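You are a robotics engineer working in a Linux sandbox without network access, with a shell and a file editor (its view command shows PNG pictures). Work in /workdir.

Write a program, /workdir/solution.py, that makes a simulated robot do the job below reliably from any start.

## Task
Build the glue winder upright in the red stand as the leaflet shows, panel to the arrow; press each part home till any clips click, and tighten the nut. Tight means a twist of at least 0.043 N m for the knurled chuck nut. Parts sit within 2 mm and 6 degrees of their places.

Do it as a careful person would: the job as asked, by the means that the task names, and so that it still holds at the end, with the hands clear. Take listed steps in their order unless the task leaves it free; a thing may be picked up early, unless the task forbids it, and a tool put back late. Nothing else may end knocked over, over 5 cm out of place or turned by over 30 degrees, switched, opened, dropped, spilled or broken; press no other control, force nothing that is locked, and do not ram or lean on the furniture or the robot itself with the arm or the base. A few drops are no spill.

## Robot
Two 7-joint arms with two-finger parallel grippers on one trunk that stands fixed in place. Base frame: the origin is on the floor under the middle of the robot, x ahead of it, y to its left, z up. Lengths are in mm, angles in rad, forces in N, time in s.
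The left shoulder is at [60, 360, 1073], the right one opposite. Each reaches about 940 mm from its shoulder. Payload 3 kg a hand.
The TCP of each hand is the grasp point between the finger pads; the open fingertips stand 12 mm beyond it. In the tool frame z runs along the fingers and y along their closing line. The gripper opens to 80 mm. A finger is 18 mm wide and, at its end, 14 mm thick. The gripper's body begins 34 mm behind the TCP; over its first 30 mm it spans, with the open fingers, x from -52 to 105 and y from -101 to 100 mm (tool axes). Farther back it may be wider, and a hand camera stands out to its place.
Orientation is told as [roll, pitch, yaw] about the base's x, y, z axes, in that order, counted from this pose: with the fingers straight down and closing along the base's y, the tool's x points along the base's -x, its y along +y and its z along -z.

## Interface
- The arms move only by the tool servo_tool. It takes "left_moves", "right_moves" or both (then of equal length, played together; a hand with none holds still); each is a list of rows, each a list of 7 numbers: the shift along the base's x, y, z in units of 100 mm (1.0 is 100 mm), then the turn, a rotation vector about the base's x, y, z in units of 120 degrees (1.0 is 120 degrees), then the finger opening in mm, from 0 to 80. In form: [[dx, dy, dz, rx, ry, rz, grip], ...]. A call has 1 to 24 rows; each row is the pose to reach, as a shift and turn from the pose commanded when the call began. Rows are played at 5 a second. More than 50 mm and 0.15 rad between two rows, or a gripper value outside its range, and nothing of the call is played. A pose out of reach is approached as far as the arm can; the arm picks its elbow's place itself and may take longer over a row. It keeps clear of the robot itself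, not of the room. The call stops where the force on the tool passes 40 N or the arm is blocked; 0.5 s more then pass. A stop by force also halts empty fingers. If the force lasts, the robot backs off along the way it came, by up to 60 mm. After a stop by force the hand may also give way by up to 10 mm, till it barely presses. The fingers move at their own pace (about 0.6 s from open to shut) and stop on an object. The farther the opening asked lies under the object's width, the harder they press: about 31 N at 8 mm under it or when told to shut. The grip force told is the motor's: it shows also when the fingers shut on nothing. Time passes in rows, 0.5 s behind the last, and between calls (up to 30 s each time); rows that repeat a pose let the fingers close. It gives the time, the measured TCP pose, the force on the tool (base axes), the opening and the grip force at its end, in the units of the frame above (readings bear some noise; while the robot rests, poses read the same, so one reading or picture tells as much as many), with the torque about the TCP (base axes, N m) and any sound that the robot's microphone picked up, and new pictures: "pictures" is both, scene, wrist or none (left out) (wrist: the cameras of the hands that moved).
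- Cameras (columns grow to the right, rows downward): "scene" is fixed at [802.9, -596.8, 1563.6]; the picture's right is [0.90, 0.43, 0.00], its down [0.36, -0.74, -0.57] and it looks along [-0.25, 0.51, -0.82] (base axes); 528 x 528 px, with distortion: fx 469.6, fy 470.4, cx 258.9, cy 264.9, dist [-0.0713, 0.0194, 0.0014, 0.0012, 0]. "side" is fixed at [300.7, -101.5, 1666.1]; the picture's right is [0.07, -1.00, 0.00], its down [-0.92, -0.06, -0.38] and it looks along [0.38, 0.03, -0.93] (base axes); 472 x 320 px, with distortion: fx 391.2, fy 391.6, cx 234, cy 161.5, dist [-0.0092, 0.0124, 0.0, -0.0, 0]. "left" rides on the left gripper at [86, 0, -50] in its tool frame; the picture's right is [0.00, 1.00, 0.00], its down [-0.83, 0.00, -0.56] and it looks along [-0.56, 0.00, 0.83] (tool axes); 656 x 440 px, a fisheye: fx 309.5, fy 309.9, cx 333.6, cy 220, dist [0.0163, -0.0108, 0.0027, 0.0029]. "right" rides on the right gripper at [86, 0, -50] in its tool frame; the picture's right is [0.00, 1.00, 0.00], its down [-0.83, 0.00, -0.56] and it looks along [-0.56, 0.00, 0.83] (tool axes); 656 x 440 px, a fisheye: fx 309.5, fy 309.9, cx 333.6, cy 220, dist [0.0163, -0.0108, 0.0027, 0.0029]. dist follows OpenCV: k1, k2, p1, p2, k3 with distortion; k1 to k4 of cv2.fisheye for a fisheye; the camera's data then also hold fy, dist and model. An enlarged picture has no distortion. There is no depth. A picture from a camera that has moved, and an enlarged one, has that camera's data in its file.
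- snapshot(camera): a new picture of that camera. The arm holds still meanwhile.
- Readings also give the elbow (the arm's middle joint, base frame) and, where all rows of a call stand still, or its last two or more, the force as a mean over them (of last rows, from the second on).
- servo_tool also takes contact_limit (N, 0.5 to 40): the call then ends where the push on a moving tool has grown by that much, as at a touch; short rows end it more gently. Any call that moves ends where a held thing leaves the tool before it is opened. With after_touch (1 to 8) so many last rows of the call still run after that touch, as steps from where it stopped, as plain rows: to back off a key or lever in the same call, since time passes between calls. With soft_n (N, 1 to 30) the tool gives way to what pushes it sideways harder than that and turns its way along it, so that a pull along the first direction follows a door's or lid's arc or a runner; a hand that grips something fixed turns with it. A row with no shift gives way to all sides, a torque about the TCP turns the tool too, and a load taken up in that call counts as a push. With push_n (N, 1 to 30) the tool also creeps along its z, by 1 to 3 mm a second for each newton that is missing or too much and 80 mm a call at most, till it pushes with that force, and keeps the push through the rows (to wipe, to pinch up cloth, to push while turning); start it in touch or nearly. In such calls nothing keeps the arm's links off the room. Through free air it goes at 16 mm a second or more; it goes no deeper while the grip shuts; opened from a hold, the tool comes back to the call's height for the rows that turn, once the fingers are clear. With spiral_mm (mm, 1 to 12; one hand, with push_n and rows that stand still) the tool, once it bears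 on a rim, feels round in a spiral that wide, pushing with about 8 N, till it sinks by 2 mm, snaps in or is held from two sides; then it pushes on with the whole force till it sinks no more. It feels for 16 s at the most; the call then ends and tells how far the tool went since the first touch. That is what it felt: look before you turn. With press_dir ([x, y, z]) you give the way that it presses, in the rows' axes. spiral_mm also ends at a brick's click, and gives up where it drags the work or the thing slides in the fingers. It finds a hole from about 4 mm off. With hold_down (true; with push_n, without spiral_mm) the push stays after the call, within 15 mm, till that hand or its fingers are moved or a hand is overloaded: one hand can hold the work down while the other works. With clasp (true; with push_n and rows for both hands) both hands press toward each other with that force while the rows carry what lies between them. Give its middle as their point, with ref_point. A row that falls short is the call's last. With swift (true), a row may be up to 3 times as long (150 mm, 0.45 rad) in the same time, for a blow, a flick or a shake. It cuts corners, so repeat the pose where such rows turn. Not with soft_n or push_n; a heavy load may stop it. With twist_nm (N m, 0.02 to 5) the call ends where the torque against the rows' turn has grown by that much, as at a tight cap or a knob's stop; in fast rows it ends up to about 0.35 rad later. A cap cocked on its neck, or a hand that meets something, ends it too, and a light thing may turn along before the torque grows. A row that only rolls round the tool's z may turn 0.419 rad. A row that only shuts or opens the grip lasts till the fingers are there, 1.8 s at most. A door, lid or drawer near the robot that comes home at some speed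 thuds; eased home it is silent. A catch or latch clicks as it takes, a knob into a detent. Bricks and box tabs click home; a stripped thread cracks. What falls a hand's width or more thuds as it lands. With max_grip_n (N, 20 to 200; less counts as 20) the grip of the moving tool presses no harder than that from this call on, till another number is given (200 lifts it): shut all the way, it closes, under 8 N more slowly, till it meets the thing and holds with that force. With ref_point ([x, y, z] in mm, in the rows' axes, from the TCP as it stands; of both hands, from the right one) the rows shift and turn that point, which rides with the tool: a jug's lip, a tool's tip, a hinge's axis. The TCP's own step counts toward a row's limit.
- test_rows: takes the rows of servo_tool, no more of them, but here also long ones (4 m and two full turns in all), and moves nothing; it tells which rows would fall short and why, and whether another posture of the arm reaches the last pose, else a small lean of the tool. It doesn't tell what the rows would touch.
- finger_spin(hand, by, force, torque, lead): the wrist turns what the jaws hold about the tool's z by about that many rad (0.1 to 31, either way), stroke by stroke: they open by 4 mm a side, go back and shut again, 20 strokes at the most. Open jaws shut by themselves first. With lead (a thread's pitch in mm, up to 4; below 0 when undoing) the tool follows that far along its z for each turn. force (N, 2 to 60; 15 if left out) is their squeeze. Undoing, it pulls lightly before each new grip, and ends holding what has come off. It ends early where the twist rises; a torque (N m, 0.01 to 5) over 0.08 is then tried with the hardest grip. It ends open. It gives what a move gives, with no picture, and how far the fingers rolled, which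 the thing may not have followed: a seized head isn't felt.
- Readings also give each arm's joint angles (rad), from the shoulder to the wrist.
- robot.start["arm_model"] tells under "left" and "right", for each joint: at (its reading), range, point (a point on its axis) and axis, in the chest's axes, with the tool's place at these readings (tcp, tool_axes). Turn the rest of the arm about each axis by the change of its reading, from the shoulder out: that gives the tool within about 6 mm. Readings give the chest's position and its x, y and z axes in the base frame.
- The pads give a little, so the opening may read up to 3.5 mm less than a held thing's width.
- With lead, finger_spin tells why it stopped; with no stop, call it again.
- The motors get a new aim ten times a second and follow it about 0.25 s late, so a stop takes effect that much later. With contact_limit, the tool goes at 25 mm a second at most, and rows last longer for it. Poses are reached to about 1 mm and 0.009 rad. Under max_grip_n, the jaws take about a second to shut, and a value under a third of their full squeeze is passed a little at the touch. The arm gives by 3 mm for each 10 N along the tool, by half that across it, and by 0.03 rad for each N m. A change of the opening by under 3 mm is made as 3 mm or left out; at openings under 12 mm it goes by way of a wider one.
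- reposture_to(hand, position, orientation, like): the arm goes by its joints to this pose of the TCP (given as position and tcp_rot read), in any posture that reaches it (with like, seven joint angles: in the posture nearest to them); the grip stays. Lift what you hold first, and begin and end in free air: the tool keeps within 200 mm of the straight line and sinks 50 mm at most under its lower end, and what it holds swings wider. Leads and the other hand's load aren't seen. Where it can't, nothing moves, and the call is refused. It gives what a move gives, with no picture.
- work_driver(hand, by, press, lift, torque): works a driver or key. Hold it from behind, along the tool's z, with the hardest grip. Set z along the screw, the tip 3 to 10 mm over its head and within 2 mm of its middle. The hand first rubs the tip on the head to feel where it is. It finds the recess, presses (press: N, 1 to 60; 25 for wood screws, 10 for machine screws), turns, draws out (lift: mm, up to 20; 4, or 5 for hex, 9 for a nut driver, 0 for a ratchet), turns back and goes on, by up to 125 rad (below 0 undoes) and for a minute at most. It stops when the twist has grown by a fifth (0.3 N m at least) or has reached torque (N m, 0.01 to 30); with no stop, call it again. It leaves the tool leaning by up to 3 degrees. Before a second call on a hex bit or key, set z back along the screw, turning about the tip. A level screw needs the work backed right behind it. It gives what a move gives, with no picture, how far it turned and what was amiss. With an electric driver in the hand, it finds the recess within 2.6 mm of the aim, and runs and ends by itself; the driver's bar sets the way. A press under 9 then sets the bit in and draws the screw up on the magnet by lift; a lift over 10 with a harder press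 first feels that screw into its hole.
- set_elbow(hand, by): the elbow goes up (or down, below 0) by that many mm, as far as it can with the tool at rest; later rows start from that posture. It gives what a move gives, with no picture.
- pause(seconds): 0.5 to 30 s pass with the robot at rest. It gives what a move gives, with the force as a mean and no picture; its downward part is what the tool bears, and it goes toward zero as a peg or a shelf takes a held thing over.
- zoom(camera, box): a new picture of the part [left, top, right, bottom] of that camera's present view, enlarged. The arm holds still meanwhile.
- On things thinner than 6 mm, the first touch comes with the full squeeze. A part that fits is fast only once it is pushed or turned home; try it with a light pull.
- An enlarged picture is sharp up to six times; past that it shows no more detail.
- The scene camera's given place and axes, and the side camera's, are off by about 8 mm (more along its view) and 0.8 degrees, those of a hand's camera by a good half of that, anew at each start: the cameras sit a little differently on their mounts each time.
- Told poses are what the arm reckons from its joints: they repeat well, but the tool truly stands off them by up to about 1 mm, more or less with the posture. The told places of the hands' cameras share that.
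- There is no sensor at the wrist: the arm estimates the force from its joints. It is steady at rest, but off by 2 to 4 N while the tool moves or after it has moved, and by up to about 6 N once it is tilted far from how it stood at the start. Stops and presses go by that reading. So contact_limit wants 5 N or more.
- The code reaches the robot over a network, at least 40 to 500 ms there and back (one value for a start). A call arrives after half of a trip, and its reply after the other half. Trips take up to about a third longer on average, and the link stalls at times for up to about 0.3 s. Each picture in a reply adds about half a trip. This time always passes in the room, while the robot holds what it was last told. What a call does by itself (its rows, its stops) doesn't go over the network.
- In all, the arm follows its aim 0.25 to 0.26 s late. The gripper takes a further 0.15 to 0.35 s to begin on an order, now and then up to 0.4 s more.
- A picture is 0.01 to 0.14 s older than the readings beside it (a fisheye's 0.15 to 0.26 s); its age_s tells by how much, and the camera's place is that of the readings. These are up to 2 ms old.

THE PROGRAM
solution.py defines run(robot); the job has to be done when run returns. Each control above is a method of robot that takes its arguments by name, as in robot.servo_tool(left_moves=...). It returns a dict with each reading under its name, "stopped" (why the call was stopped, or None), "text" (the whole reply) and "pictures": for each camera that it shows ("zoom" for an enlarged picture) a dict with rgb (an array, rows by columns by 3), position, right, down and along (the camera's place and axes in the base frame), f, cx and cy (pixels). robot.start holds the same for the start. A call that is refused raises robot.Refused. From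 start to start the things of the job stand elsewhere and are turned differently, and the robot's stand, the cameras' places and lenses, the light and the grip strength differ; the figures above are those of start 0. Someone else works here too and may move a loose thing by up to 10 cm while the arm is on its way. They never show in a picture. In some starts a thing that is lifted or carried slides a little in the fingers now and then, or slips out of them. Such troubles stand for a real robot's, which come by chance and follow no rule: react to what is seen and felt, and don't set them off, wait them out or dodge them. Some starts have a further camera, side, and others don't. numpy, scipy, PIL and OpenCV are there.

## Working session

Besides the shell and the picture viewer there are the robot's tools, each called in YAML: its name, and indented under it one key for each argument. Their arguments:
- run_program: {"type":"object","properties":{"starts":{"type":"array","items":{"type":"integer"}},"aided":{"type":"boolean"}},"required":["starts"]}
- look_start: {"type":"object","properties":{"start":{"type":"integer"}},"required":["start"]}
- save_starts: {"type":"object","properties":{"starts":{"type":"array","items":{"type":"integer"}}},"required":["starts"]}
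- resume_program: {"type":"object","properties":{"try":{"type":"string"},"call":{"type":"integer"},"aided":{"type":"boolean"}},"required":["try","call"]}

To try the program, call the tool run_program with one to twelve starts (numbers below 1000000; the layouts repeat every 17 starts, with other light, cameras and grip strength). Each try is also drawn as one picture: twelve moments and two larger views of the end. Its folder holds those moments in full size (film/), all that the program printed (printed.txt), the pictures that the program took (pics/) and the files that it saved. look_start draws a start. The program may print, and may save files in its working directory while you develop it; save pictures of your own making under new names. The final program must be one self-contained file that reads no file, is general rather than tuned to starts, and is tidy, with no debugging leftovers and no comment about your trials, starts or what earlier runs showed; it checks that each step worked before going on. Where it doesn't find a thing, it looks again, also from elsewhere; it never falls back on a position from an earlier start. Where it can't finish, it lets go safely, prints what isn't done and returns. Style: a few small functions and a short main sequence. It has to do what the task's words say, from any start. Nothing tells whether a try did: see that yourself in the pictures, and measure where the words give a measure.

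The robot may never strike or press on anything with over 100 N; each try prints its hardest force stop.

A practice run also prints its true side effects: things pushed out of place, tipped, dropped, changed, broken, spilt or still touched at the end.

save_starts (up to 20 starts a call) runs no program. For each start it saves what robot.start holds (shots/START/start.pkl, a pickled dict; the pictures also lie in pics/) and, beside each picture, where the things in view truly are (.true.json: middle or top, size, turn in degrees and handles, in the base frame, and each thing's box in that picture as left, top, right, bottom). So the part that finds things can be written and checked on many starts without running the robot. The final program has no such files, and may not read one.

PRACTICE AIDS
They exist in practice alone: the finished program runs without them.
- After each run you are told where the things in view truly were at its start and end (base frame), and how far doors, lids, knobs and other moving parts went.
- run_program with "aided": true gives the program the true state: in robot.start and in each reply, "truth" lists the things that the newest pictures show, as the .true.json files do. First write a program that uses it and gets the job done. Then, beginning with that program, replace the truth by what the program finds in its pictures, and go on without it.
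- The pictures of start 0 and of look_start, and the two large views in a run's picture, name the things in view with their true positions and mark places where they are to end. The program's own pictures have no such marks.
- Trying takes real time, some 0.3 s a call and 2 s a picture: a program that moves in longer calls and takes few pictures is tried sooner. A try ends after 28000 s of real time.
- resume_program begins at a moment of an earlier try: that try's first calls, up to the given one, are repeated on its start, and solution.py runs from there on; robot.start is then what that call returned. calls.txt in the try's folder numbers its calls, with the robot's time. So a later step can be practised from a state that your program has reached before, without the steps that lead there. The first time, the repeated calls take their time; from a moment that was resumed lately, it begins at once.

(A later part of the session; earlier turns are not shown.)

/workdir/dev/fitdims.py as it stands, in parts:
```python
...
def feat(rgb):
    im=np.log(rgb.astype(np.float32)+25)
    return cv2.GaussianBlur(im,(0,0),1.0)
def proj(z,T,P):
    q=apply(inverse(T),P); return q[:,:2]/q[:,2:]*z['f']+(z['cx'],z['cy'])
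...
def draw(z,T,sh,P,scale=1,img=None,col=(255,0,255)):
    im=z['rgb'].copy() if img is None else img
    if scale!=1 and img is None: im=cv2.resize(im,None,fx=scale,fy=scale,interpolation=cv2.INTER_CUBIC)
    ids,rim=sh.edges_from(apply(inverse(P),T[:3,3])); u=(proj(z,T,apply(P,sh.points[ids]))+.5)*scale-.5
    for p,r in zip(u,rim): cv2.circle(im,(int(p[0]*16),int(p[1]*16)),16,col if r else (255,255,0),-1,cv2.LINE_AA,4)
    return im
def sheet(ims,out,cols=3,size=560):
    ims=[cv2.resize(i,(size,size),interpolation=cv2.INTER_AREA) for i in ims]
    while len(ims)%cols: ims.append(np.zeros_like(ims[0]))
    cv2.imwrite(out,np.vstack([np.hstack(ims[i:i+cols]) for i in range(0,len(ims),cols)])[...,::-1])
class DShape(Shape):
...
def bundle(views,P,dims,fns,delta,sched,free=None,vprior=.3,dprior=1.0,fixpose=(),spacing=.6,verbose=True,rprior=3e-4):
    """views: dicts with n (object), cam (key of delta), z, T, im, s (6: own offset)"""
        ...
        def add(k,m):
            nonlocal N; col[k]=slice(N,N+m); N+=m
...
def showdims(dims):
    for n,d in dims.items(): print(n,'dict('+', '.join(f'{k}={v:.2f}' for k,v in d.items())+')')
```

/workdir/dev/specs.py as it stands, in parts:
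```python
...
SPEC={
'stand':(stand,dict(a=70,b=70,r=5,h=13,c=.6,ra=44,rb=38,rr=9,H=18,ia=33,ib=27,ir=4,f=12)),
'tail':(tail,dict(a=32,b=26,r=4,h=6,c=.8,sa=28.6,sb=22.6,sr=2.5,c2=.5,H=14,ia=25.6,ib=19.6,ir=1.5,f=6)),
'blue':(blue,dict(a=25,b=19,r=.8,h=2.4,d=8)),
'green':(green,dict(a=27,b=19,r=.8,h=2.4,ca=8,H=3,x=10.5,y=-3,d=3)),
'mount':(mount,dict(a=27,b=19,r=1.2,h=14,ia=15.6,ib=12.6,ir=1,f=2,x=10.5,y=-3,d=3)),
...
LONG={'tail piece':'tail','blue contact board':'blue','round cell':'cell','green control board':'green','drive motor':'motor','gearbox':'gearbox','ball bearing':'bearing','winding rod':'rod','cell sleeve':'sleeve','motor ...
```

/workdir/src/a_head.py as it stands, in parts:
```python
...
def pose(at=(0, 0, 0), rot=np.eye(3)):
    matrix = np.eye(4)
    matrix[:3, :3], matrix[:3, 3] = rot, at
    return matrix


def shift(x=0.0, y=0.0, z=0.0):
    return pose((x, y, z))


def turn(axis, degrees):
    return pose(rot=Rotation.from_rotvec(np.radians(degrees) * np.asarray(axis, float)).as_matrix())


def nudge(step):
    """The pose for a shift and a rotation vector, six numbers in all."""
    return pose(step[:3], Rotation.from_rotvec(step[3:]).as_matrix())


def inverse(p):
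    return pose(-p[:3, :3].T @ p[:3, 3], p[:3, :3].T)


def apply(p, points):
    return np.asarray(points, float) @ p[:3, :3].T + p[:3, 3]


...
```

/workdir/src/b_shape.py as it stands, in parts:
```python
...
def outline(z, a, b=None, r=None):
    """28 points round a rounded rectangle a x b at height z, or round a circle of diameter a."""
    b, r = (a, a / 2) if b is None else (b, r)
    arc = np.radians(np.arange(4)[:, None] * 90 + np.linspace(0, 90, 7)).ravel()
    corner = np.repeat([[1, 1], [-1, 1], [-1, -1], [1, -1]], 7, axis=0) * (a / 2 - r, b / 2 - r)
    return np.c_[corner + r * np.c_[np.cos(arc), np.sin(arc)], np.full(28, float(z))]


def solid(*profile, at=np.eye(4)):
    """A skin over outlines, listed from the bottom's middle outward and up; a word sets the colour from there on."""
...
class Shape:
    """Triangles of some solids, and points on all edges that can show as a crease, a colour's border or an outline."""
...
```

View /workdir/pics/m.png

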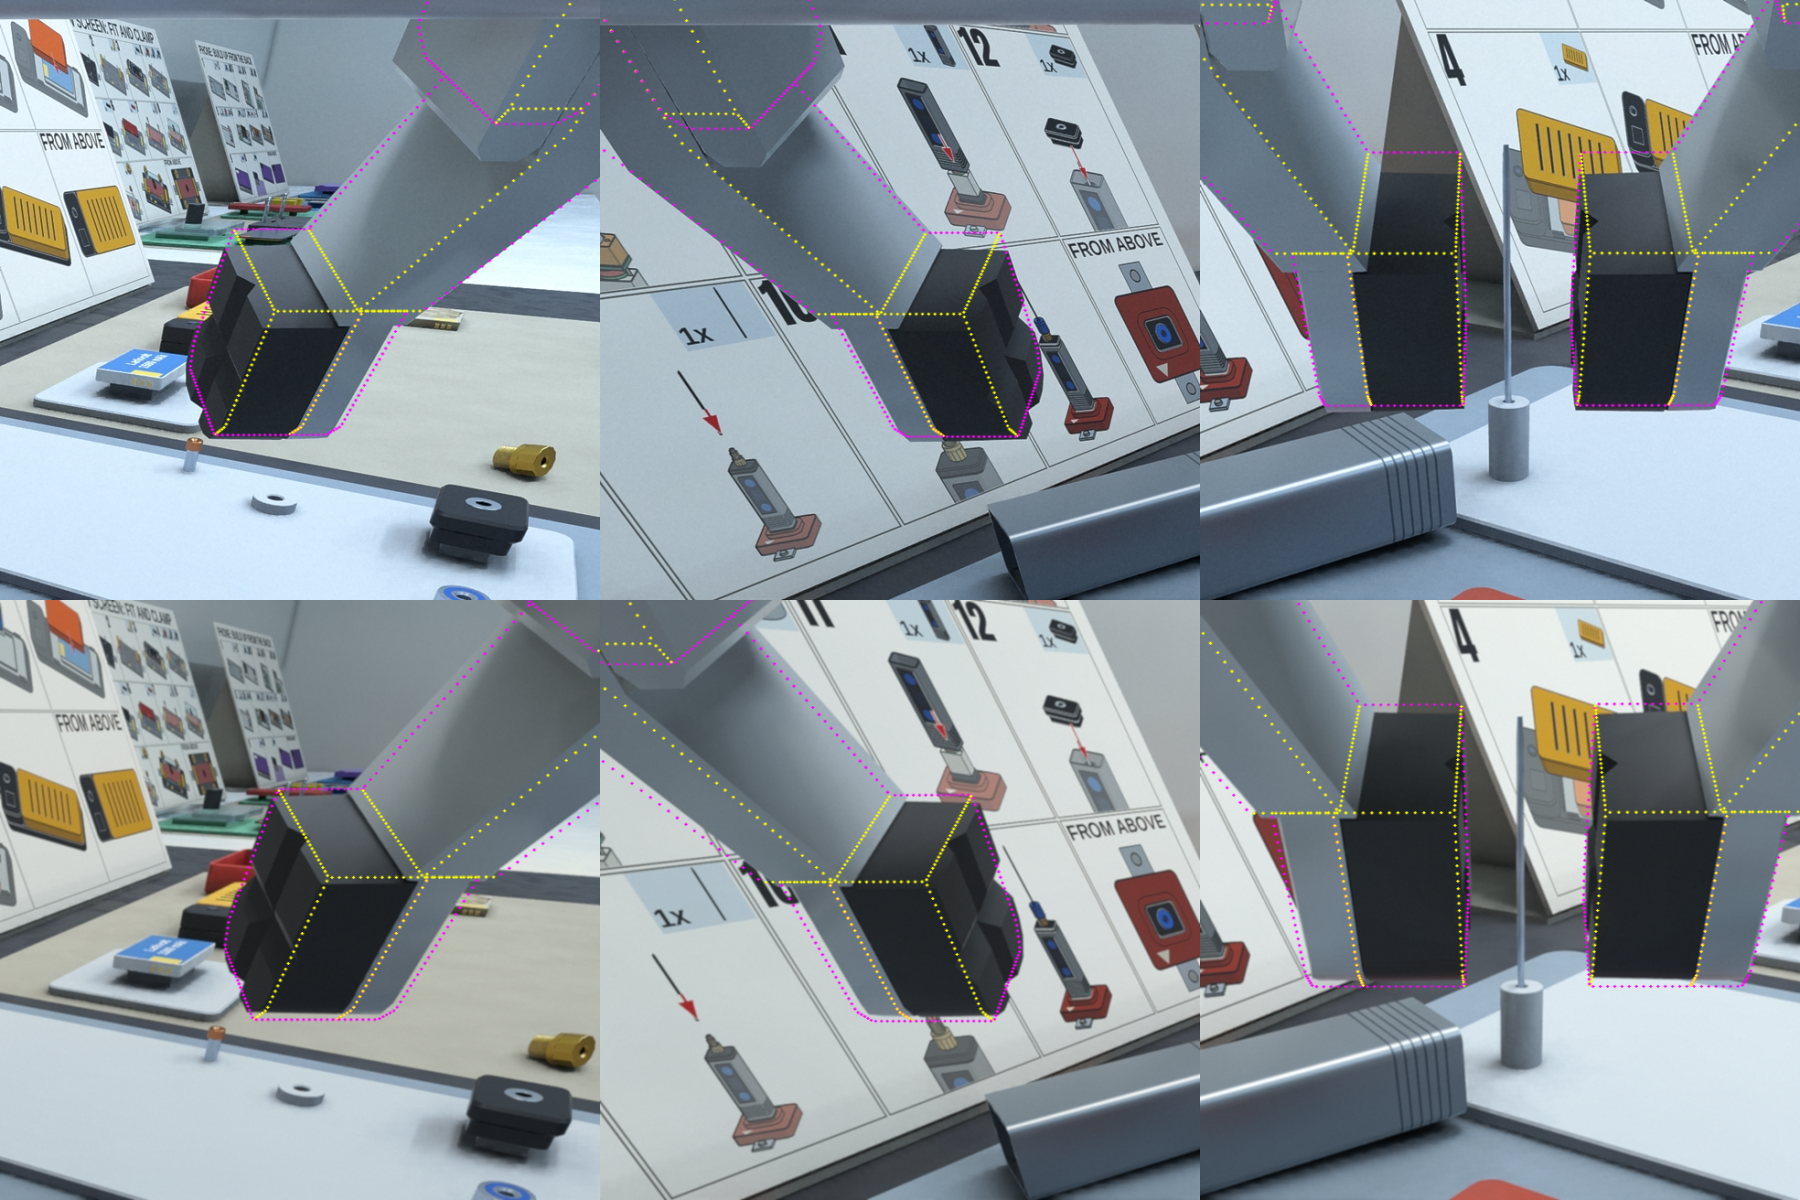

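```bash
cd /workdir; cat > dev/tri6.py <<'E'
exec(open('/workdir/dev/fitdims.py').read()); exec(open('/workdir/dev/specs.py').read())
import copy
views,P,dims,delta=pickle.load(open('dev/fit2.pkl','rb')); fns={n:SPEC[n][0] for n in P}
CAM=pose([86,0,-50],Rotation.from_matrix(np.array([[0,1,0],[-0.8275,0,-0.5615],[-0.5615,0,0.8275]]).T).as_matrix())
for mode in ('cam','tool'):
  for side in ('left','right'):
    vs=[dict(v) for v in views if v['cam']==side and v['n']=='stand']; PP={'stand':P['stand'].copy()}; dl={side:delta[side].copy()}
    if mode=='tool':
        for v in vs:
            v['T']=v['tool']@CAM; d=inverse(v['T']@dl[side])@v['Tn']; v['s']=np.r_[d[:3,3],Rotation.from_matrix(d[:3,:3]).as_rotvec()]
    bundle(vs,PP,{'stand':dict(dims['stand'])},fns,dl,[.2,.2]+[.1]*12,vprior=.3,free={},verbose=False,rprior=1e-3)
    S=np.array([v['s'] for v in vs]); eff=S[:,:3]+np.cross(S[:,3:],[0,0,190])
    print(mode,side,'rms',np.sqrt((S[:,:3]**2).mean(0)),np.degrees(np.sqrt((S[:,3:]**2).mean(0))),'at target',np.sqrt((eff**2).mean(0)),'stand',PP['stand'][:3,3],'delta',dl[side][:3,3],np.degrees(Rotation.from_matrix(dl[side][:3,:3]).as_rotvec()))
E
python3 dev/tri6.py
python3 - <<'E'
import json
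from collections import defaultdict
T=defaultdict(set)
for s in range(17):
  for c in ['scene','side','left','right']:
    for t in json.load(open(f'/workdir/shots/{s}/pics/000_{c}.true.json'))['things']: T[t['name']].add(tuple(t['size']))
print(dict(T))
import pickle
for s in range(17):
  st=pickle.load(open(f'/workdir/shots/{s}/start.pkl','rb')); p=st['pictures']
  print(s,st['left_position'],st['right_position'],st['chest position'],[ (k,p[k]['rgb'].shape[:2],p[k]['f'],p[k]['model']) for k in('left','scene')],p['side']['position'],st['arm_model']['left']['point'][0])
E
```

```text
cam left rms [0.098 0.081 0.153] [0.015 0.017 0.018] at target [0.109 0.1   0.153] stand [665.41  -63.007 741.931] delta [ 1.673  0.549 -4.788] [-0.454 -0.103  0.107]
cam right rms [0.108 0.123 0.252] [0.02  0.02  0.026] at target [0.157 0.16  0.252] stand [664.985 -62.543 740.337] delta [1.324 0.972 5.289] [-0.139  0.466 -0.074]
tool left rms [0.048 0.059 0.118] [0.025 0.014 0.018] at target [0.059 0.135 0.118] stand [665.317 -62.871 740.492] delta [ 1.924  0.232 -4.595] [-0.503 -0.135  0.144]
tool right rms [0.088 0.214 0.121] [0.029 0.02  0.025] at target [0.139 0.285 0.121] stand [664.616 -63.152 740.837] delta [1.478 1.162 4.594] [-0.162  0.462 -0.062]
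{'tail piece': {(32.0, 26.0, 14.0)}, 'blue contact board': {(25.0, 19.0, 3.0)}, 'round cell': {(16.0, 16.0, 34.0)}, 'green control board': {(27.0, 19.0, 3.0)}, 'drive motor': {(15.0, 12.0, 23.0)}, 'gearbox': {(19.0, 15.0, 43.0)}, 'ball bearing': {(13.0, 13.0, 5.0)}, 'winding rod': {(2.0, 2.0, 94.0)}, 'cell sleeve': {(25.0, 19.0, 42.0)}, 'motor mount': {(27.0, 19.0, 14.0)}, 'tool housing': {(32.0, 26.0, 90.0)}, 'nose piece': {(32.0, 26.0, 11.0)}, 'chuck body': {(13.0, 13.0, 19.0)}, 'knurled chuck nut': {(16.0, 16.0, 16.0)}, 'grey parts board': {(140.0, 260.0, 29.0), (140.0, 260.0, 13.0)}, 'leaflet': {(420.0, 193.0, 265.0)}, 'collet': {(6.0, 6.0, 13.0)}, 'new battery': {(56.0, 36.0, 6.0)}}
0 [526.1, 179.5, 981.1] [466.0, -272.2, 999.5] [-0.0, -0.1, 1072.9] [('left', (440, 656), 309.5, 'fisheye'), ('scene', (528, 528), 469.6, 'radial')] [ 300.7 -101.5 1666.1] [60.0, 360.0, 0.0]
1 [593.1, 164.4, 1081.6] [556.5, -269.5, 1029.5] [-0.0, -0.1, 1073.1] [('left', (440, 656), 309.5, 'fisheye'), ('scene', (528, 528), 479.0, 'radial')] [ 701.8 -120.9 1692.2] [60.0, 360.0, 0.0]
2 [405.7, 58.2, 1084.9] [538.0, -314.7, 1062.7] [-0.1, 0.1, 1072.8] [('left', (440, 656), 309.5, 'fisheye'), ('scene', (528, 528), 557.4, 'radial')] [ 846.4 -121.1 1683.5] [60.0, 360.0, 0.0]
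3 [582.6, 317.6, 1002.7] [616.3, -271.2, 1077.9] [-0.1, -0.0, 1073.0] [('left', (440, 656), 309.5, 'fisheye'), ('scene', (528, 528), 533.8, 'radial')] [ 387.5 -100.5 1748.2] [60.0, 360.0, 0.0]
4 [649.4, 252.1, 1018.2] [549.5, -224.8, 1011.6] [-0.1, -0.1, 1073.0] [('left', (440, 656), 309.5, 'fisheye'), ('scene', (528, 528), 480.7, 'radial')] [ 516.9 -142.1 1739.4] [60.0, 360.0, 0.0]
5 [527.9, 264.6, 984.3] [539.3, -86.4, 997.5] [0.0, -0.1, 1073.0] [('left', (440, 656), 309.5, 'fisheye'), ('scene', (528, 528), 580.0, 'radial')] [ 426.4   30.8 1745.7] [60.0, 360.0, 0.0]
6 [556.8, 247.9, 998.8] [488.9, -208.5, 1022.9] [-0.2, 0.0, 1073.1] [('left', (440, 656), 309.5, 'fisheye'), ('scene', (528, 528), 550.1, 'radial')] [ 468.6  -17.7 1705.8] [60.0, 360.0, 0.0]
7 [481.6, 193.3, 1030.2] [591.0, -287.9, 1006.6] [-0.0, 0.1, 1073.0] [('left', (440, 656), 309.5, 'fisheye'), ('scene', (528, 528), 473.7, 'radial')] [ 506.4 -215.1 1737.1] [60.0, 360.0, 0.0]
8 [518.0, 193.2, 1077.9] [578.2, -279.5, 1054.7] [-0.1, -0.0, 1073.0] [('left', (440, 656), 309.5, 'fisheye'), ('scene', (528, 528), 467.2, 'radial')] [ 662.8  -59.3 1687.6] [60.0, 360.0, 0.0]
9 [527.4, 206.3, 1030.3] [604.7, -230.5, 1014.9] [0.0, 0.1, 1072.9] [('left', (440, 656), 309.5, 'fisheye'), ('scene', (528, 528), 663.9, 'radial')] [ 842.6  -67.5 1710. ] [60.0, 360.0, 0.0]
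10 [482.6, 48.8, 1009.5] [540.5, -418.9, 1031.5] [0.0, 0.2, 1073.0] [('left', (440, 656), 309.5, 'fisheye'), ('scene', (528, 528), 573.9, 'radial')] [ 825.8  -20.  1669.2] [60.0, 360.0, 0.0]
11 [494.6, 192.1, 1028.5] [644.6, -153.3, 1055.8] [-0.0, -0.1, 1072.9] [('left', (440, 656), 309.5, 'fisheye'), ('scene', (528, 528), 663.9, 'radial')] [ 688.2  106.2 1705.5] [60.0, 360.0, 0.0]
12 [517.4, 229.7, 1080.4] [629.8, -226.2, 1009.3] [0.1, 0.1, 1073.1] [('left', (440, 656), 309.5, 'fisheye'), ('scene', (528, 528), 663.9, 'radial')] [ 433.5   66.5 1733.3] [60.0, 360.0, 0.0]
13 [597.0, 299.1, 1079.5] [600.9, -193.8, 1078.9] [0.0, -0.2, 1073.1] [('left', (440, 656), 309.5, 'fisheye'), ('scene', (528, 528), 445.5, 'radial')] [ 400.4   28.6 1700.3] [60.0, 360.0, 0.0]
14 [563.9, 2.1, 1012.6] [366.2, -415.8, 1013.2] [-0.0, 0.2, 1073.2] [('left', (440, 656), 309.5, 'fisheye'), ('scene', (528, 528), 663.9, 'radial')] [ 425.3  -69.4 1686.2] [60.0, 360.0, 0.0]
15 [483.8, 36.6, 1015.4] [464.0, -326.2, 1008.9] [-0.1, -0.0, 1073.0] [('left', (440, 656), 309.5, 'fisheye'), ('scene', (528, 528), 492.2, 'radial')] [ 452.2 -213.8 1734.8] [60.0, 360.0, 0.0]
16 [504.4, -101.4, 999.1] [416.4, -480.7, 1032.8] [0.0, -0.0, 1072.9] [('left', (440, 656), 309.5, 'fisheye'), ('scene', (528, 528), 470.3, 'radial')] [  66.9 -966.7 1104.5] [60.0, 360.0, 0.0]
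```

```bash
cd /workdir; cat > dev/tri7.py <<'E'
exec(open('/workdir/dev/fitdims.py').read()); exec(open('/workdir/dev/specs.py').read())
CAM=pose([86,0,-50],Rotation.from_matrix(np.array([[0,1,0],[-0.8275,0,-0.5615],[-0.5615,0,0.8275]]).T).as_matrix())
F=pickle.load(open('dev/F.pkl','rb'))
delta={'left':nudge(np.r_[1.924,0.232,-4.595,np.radians([-0.503,-0.135,0.144])]),'right':nudge(np.r_[1.478,1.162,4.594,np.radians([-0.162,0.462,-0.062])])}
def slab(z,wide,near,far): return outline(z,wide,far-near,0)+(0,(near+far)/2,0)
def finger(p):
    return [solid('black',slab(p['z0'],0,5,5),slab(p['z0'],p['w'],p['y0'],p['y1']),slab(p['z1'],p['w'],p['y0'],p['y1']),slab(p['z2'],p['wt'],p['y0'],p['y1']),slab(p['z2'],0,5,5)),
            solid('grey',slab(p['z5'],p['w5'],p['a5'],p['b5']),slab(p['z4'],p['w4'],p['a4'],p['b4']),slab(p['z0'],p['w'],p['a3'],p['b3'])),
            solid('grey',slab(p['z0'],p['w'],p['y1'],p['y2']),slab(p['z1'],p['w'],p['y1'],p['y2']),slab(p['z2'],p['wt'],p['y1'],p['y2']),slab(p['z2'],0,12,12)),
            solid('grey',slab(p['z5'],p['w5'],p['c5'],p['a5']),slab(p['z6'],p['w4'],p['c5'],p['a4']),slab(p['z4'],p['w6'],p['c6'],p['a4']),slab(p['z4'],0,15,15))]
fd=dict(z0=-4.7,z1=9.5,z2=12.2,w=17.5,wt=14,y0=0,y1=9.3,y2=14.1,a3=8,b3=15.5,z4=-21,w4=20.5,a4=17.5,b4=26.3,z5=-38,w5=21,a5=17.5,b5=26.3,c5=10.5,z6=-23.5,w6=16,c6=12.5)
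views=[]
for s,w,z in F:
    im=feat(z['rgb'])
    for k in (0,180):
        Pf=turn(Z,k)@shift(y=w/2); u=proj(z,CAM@delta[s],apply(Pf,[[0,5,3]]))[0]
        if 0<u[0]<656: views.append(dict(n='f',cam=s,z=z,T=inverse(Pf)@CAM,im=im,s=np.zeros(6),w=w,k=k))
P={'f':np.eye(4)}; dims={'f':fd}
bundle(views,P,dims,{'f':finger},delta,[.5,.4,.3,.3,.2,.2,.15,.15,.1,.1,.1],vprior=.5,fixpose=['f','left','right'],verbose=False,rprior=1e-5)
showdims(dims)
for v in views: print(v['cam'],v['w'],v['k'],'%.2f'%v['score'],CAM[:3,:3]@v['s'][:3])
sh=Shape(*finger(dims['f']),spacing=.7); ims=[]
for v in [views[i] for i in (0,1,2,4,5,6)]: ims.append(draw(v['z'],v['Tn'],sh,np.eye(4))[::-1,::-1])
sheet(ims,'pics/m.png',3,600)
E
python3 dev/tri7.py
```

```text
f dict(z0=-4.74, z1=10.33, z2=12.55, w=17.33, wt=11.61, y0=-0.34, y1=8.99, y2=13.80, a3=7.63, b3=14.73, z4=-21.80, w4=20.75, a4=16.92, b4=26.70, z5=-37.93, w5=19.88, a5=17.13, b5=27.02, c5=11.12, z6=-23.04, w6=19.87, c6=12.46)
left 80.2 180 0.51 [-0.01  -0.214 -0.311]
left 80.2 0 0.52 [-0.034 -0.016 -0.353]
left 11.8 0 0.54 [-0.048 -0.38  -0.306]
left 11.8 180 0.55 [-0.049  0.188 -0.284]
right 80.2 180 0.53 [-0.001 -0.124  0.301]
right 80.2 0 0.52 [-0.078  0.055  0.279]
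right 11.8 0 0.55 [-0.172 -0.257  0.401]
right 11.8 180 0.51 [0.006 0.278 0.281]
left 80.2 180 0.47 [ 0.028 -0.184 -0.334]
left 80.2 0 0.46 [-0.151  0.064 -0.302]
left 39.9 0 0.54 [-0.02  -0.326 -0.34 ]
left 39.9 180 0.54 [-0.208  0.113 -0.15 ]
left 14.1 0 0.58 [ 0.015 -0.373 -0.336]
left 14.1 180 0.52 [ 0.103  0.189 -0.359]
left 0.0 0 0.43 [-0.25   0.668 -0.194]
left 0.0 180 0.42 [-0.065 -0.833 -0.258]
right 80.2 180 0.47 [ 0.122 -0.043  0.258]
right 80.2 0 0.44 [-0.016  0.034  0.275]
right 39.9 0 0.52 [-0.016 -0.27   0.259]
right 39.9 180 0.52 [0.273 0.341 0.099]
right 14.1 0 0.55 [-0.012 -0.281  0.273]
right 14.1 180 0.53 [0.151 0.303 0.229]
right 0.0 0 0.49 [-0.227  0.75   0.421]
right 0.0 180 0.45 [-0.027 -0.745  0.26 ]
```

View /workdir/pics/m.png

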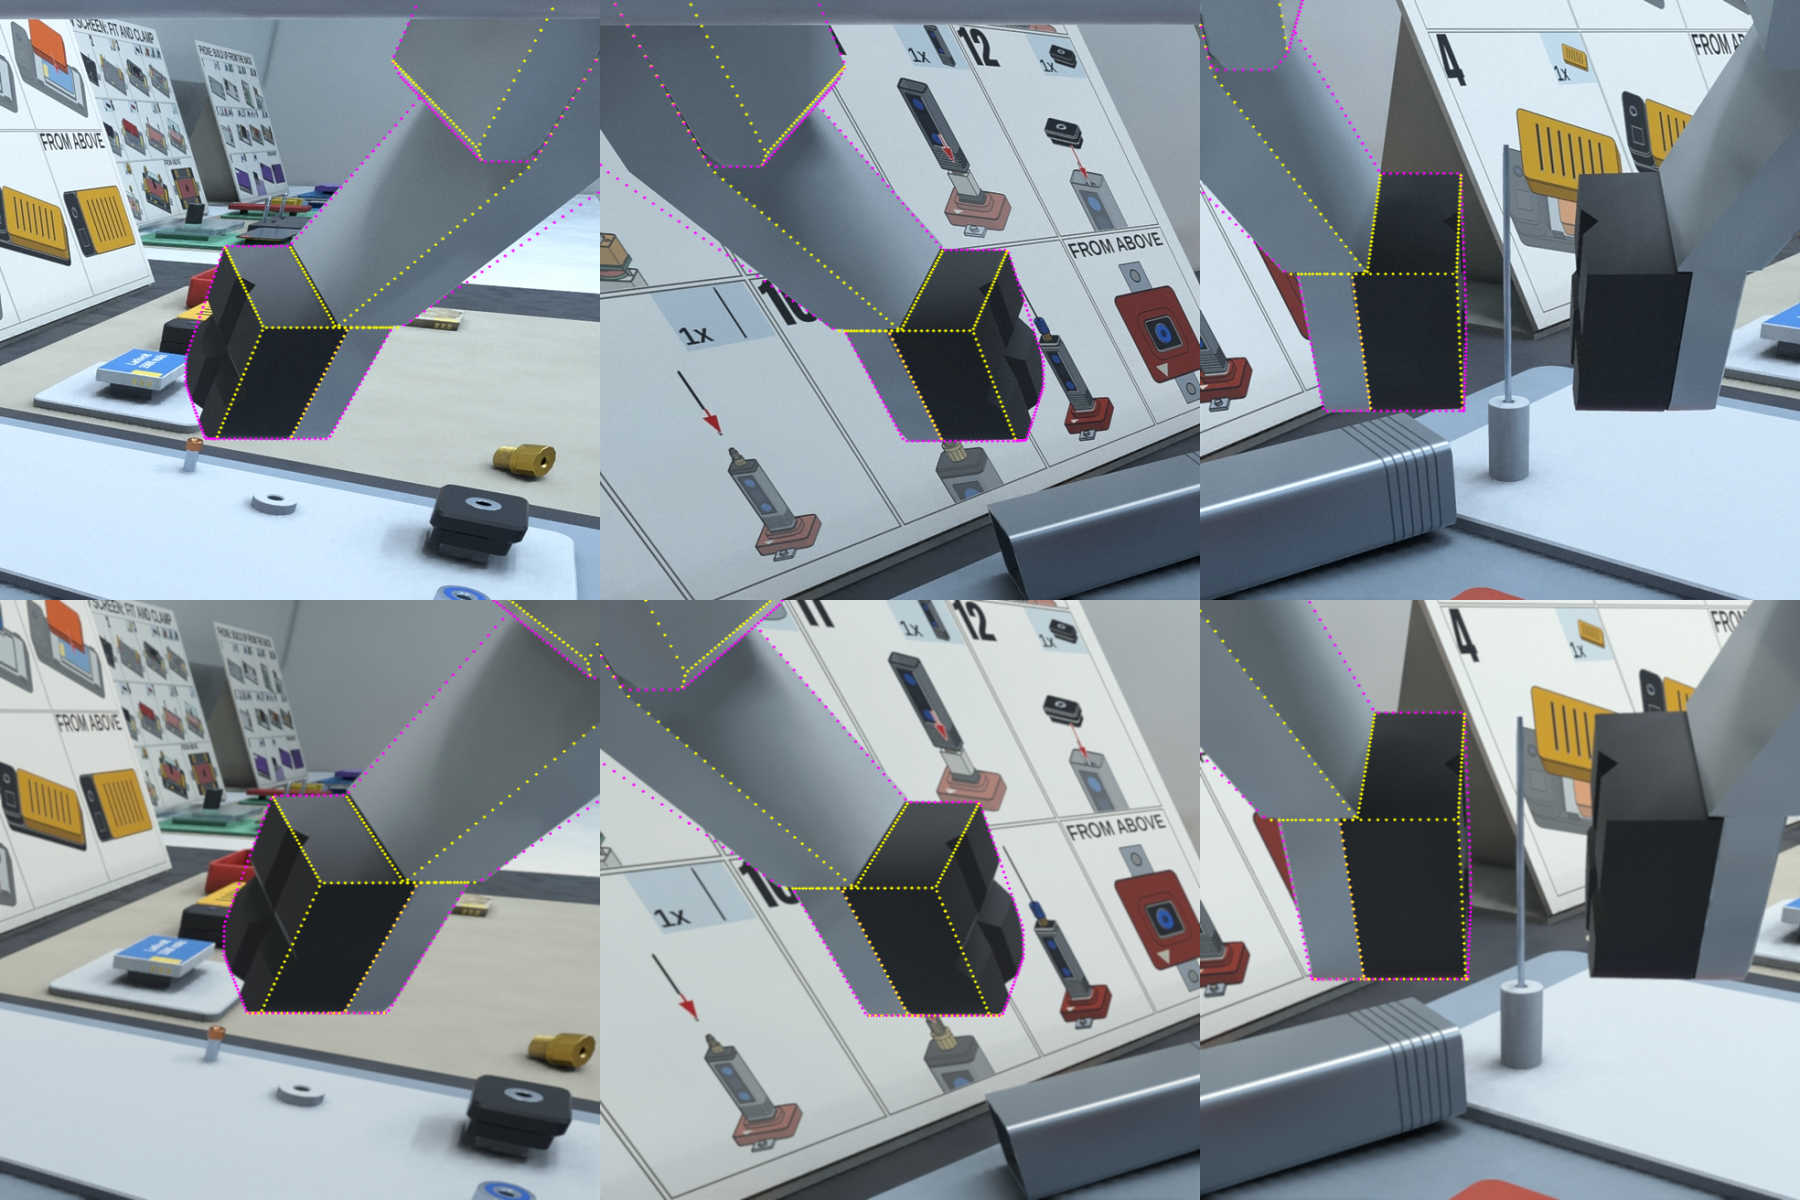

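```bash
cd /workdir; cat > dev/lay.py <<'E'
exec(open('/workdir/dev/fitdims.py').read()); exec(open('/workdir/dev/specs.py').read())
import json
def ray(c,u):
    K=np.array([[c['f'],0,c['cx']],[0,c['fy'],c['cy']],[0,0,1]]); x=cv2.undistortPoints(np.float64([[u]]),K,np.array(c['dist']))[0,0]
    return x[0]*c['right']+x[1]*c['down']+c['along']
ALL={}
img=np.full((900,900,3),255,np.uint8)
for s in range(17):
    T={}
    for c in ['scene','side','left','right']:
        for t in json.load(open(f'/workdir/shots/{s}/pics/000_{c}.true.json'))['things']: T[LONG.get(t['name'],t['name'])]=t
    st=pickle.load(open(f'/workdir/shots/{s}/start.pkl','rb')); c=st['pictures']['scene']; im=c['rgb'].astype(float)
    m=((im[...,0]>1.35*im[...,1])&(im[...,0]>1.3*im[...,2])).astype(np.uint8); n,l,stt,cen=cv2.connectedComponentsWithStats(cv2.morphologyEx(m,cv2.MORPH_CLOSE,np.ones((3,3))))
    mid=(np.array(T['green']['centre'])+T['blue']['centre']+T['rod']['centre']+T['nose']['centre'])/4; best=None
    for i in range(1,n):
        if stt[i,4]<150: continue
        d=ray(c,cen[i]); p=c['position']+d*(752-c['position'][2])/d[2]
        if best is None or np.linalg.norm(p-mid)<np.linalg.norm(best-mid): best=p
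    yaw=(T['green']['yaw']+T['nose']['yaw'])/2; S=pose(best)@turn(Z,yaw); ALL[s]=(best,yaw,T)
    q={n:apply(inverse(S),t['centre'])[:2] for n,t in T.items()}
    print(s,best[:2].round(),yaw,'leaflet',q.get('leaflet',np.zeros(2)).round(),T.get('leaflet',{}).get('yaw'),'rod',q['rod'].round(),'green',q['green'].round(),'far',[(n,int(min(np.linalg.norm(np.array(t['centre'][:2])-[60,sy]) for sy in(360,-360)))) for n,t in T.items() if n!='leaflet' and min(np.linalg.norm(np.array(t['centre'][:2])-[60,sy]) for sy in(360,-360))>760],'reach stand',[int(np.linalg.norm(best[:2]-[60,sy])) for sy in(360,-360)])
    for n,p in q.items():
        if n in SPEC: cv2.putText(img,n[:3],(int(450+p[0]),int(450-p[1])),0,.35,(0,0,0) if n not in('rod','nose','green','blue','bearing') else (0,0,255))
for k in range(-400,401,100): cv2.line(img,(450+k,0),(450+k,900),(200,200,200)); cv2.line(img,(0,450+k),(900,450+k),(200,200,200))
cv2.imwrite('pics/m.png',img[150:750]); pickle.dump(ALL,open('dev/layouts.pkl','wb'))
E
python3 dev/lay.py
```

```text
0 [683. -60.] -44.0 leaflet [-21. 252.] -41.0 rod [106.  64.] green [-203.    6.] far [('rod', 792), ('housing', 781)] reach stand [751, 691]
1 [590. -73.] -45.5 leaflet [-18. 294.] -48.0 rod [98. 94.] green [-189.   23.] far [] reach stand [684, 602]
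2 [591. -51.] -45.5 leaflet [0. 0.] None rod [126.  76.] green [-180.  -17.] far [('housing', 814)] reach stand [671, 614]
3 [600.  21.] -45.0 leaflet [-18. 287.] -49.0 rod [121.  67.] green [-180.    2.] far [('nut', 882)] reach stand [637, 660]
4 [641.   8.] -45.5 leaflet [ 11. 307.] -44.0 rod [143.  88.] green [-169.   30.] far [('collet', 789), ('rod', 812), ('housing', 783)] reach stand [679, 687]
5 [644. 122.] -45.0 leaflet [0. 0.] None rod [111.  64.] green [-189.   -1.] far [] reach stand [630, 757]
6 [662.  79.] -46.0 leaflet [0. 0.] None rod [146. 117.] green [-183.   12.] far [('rod', 844)] reach stand [664, 745]
7 [695. -44.] -42.5 leaflet [0. 0.] None rod [130.  25.] green [-182.    8.] far [('collet', 804), ('rod', 786), ('housing', 818)] reach stand [752, 708]
8 [608. -62.] -43.5 leaflet [0. 0.] None rod [119.  79.] green [-194.   10.] far [] reach stand [691, 623]
9 [627.  32.] -43.5 leaflet [0. 0.] None rod [95. 32.] green [-189.   36.] far [] reach stand [655, 688]
10 [ 630. -119.] -43.5 leaflet [0. 0.] None rod [121. 105.] green [-176.   11.] far [('rod', 766)] reach stand [744, 618]
11 [619.  60.] -46.0 leaflet [0. 0.] None rod [114.  73.] green [-165.    7.] far [('rod', 765), ('nut', 878)] reach stand [633, 699]
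12 [675.   3.] -88.0 leaflet [0. 0.] None rod [149.  73.] green [-186.   18.] far [] reach stand [710, 714]
13 [645.  19.] -43.5 leaflet [ 16. 296.] -51.0 rod [140.  83.] green [-185.   20.] far [('rod', 819)] reach stand [677, 697]
14 [ 538. -337.] -90.0 leaflet [0. 0.] None rod [ 91. 127.] green [-207.   52.] far [] reach stand [845, 478]
15 [622. -90.] -45.5 leaflet [0. 0.] None rod [131.  79.] green [-193.   10.] far [] reach stand [720, 623]
16 [ 576. -364.] -89.5 leaflet [0. 0.] None rod [134.  95.] green [-184.   16.] far [] reach stand [888, 515]
```

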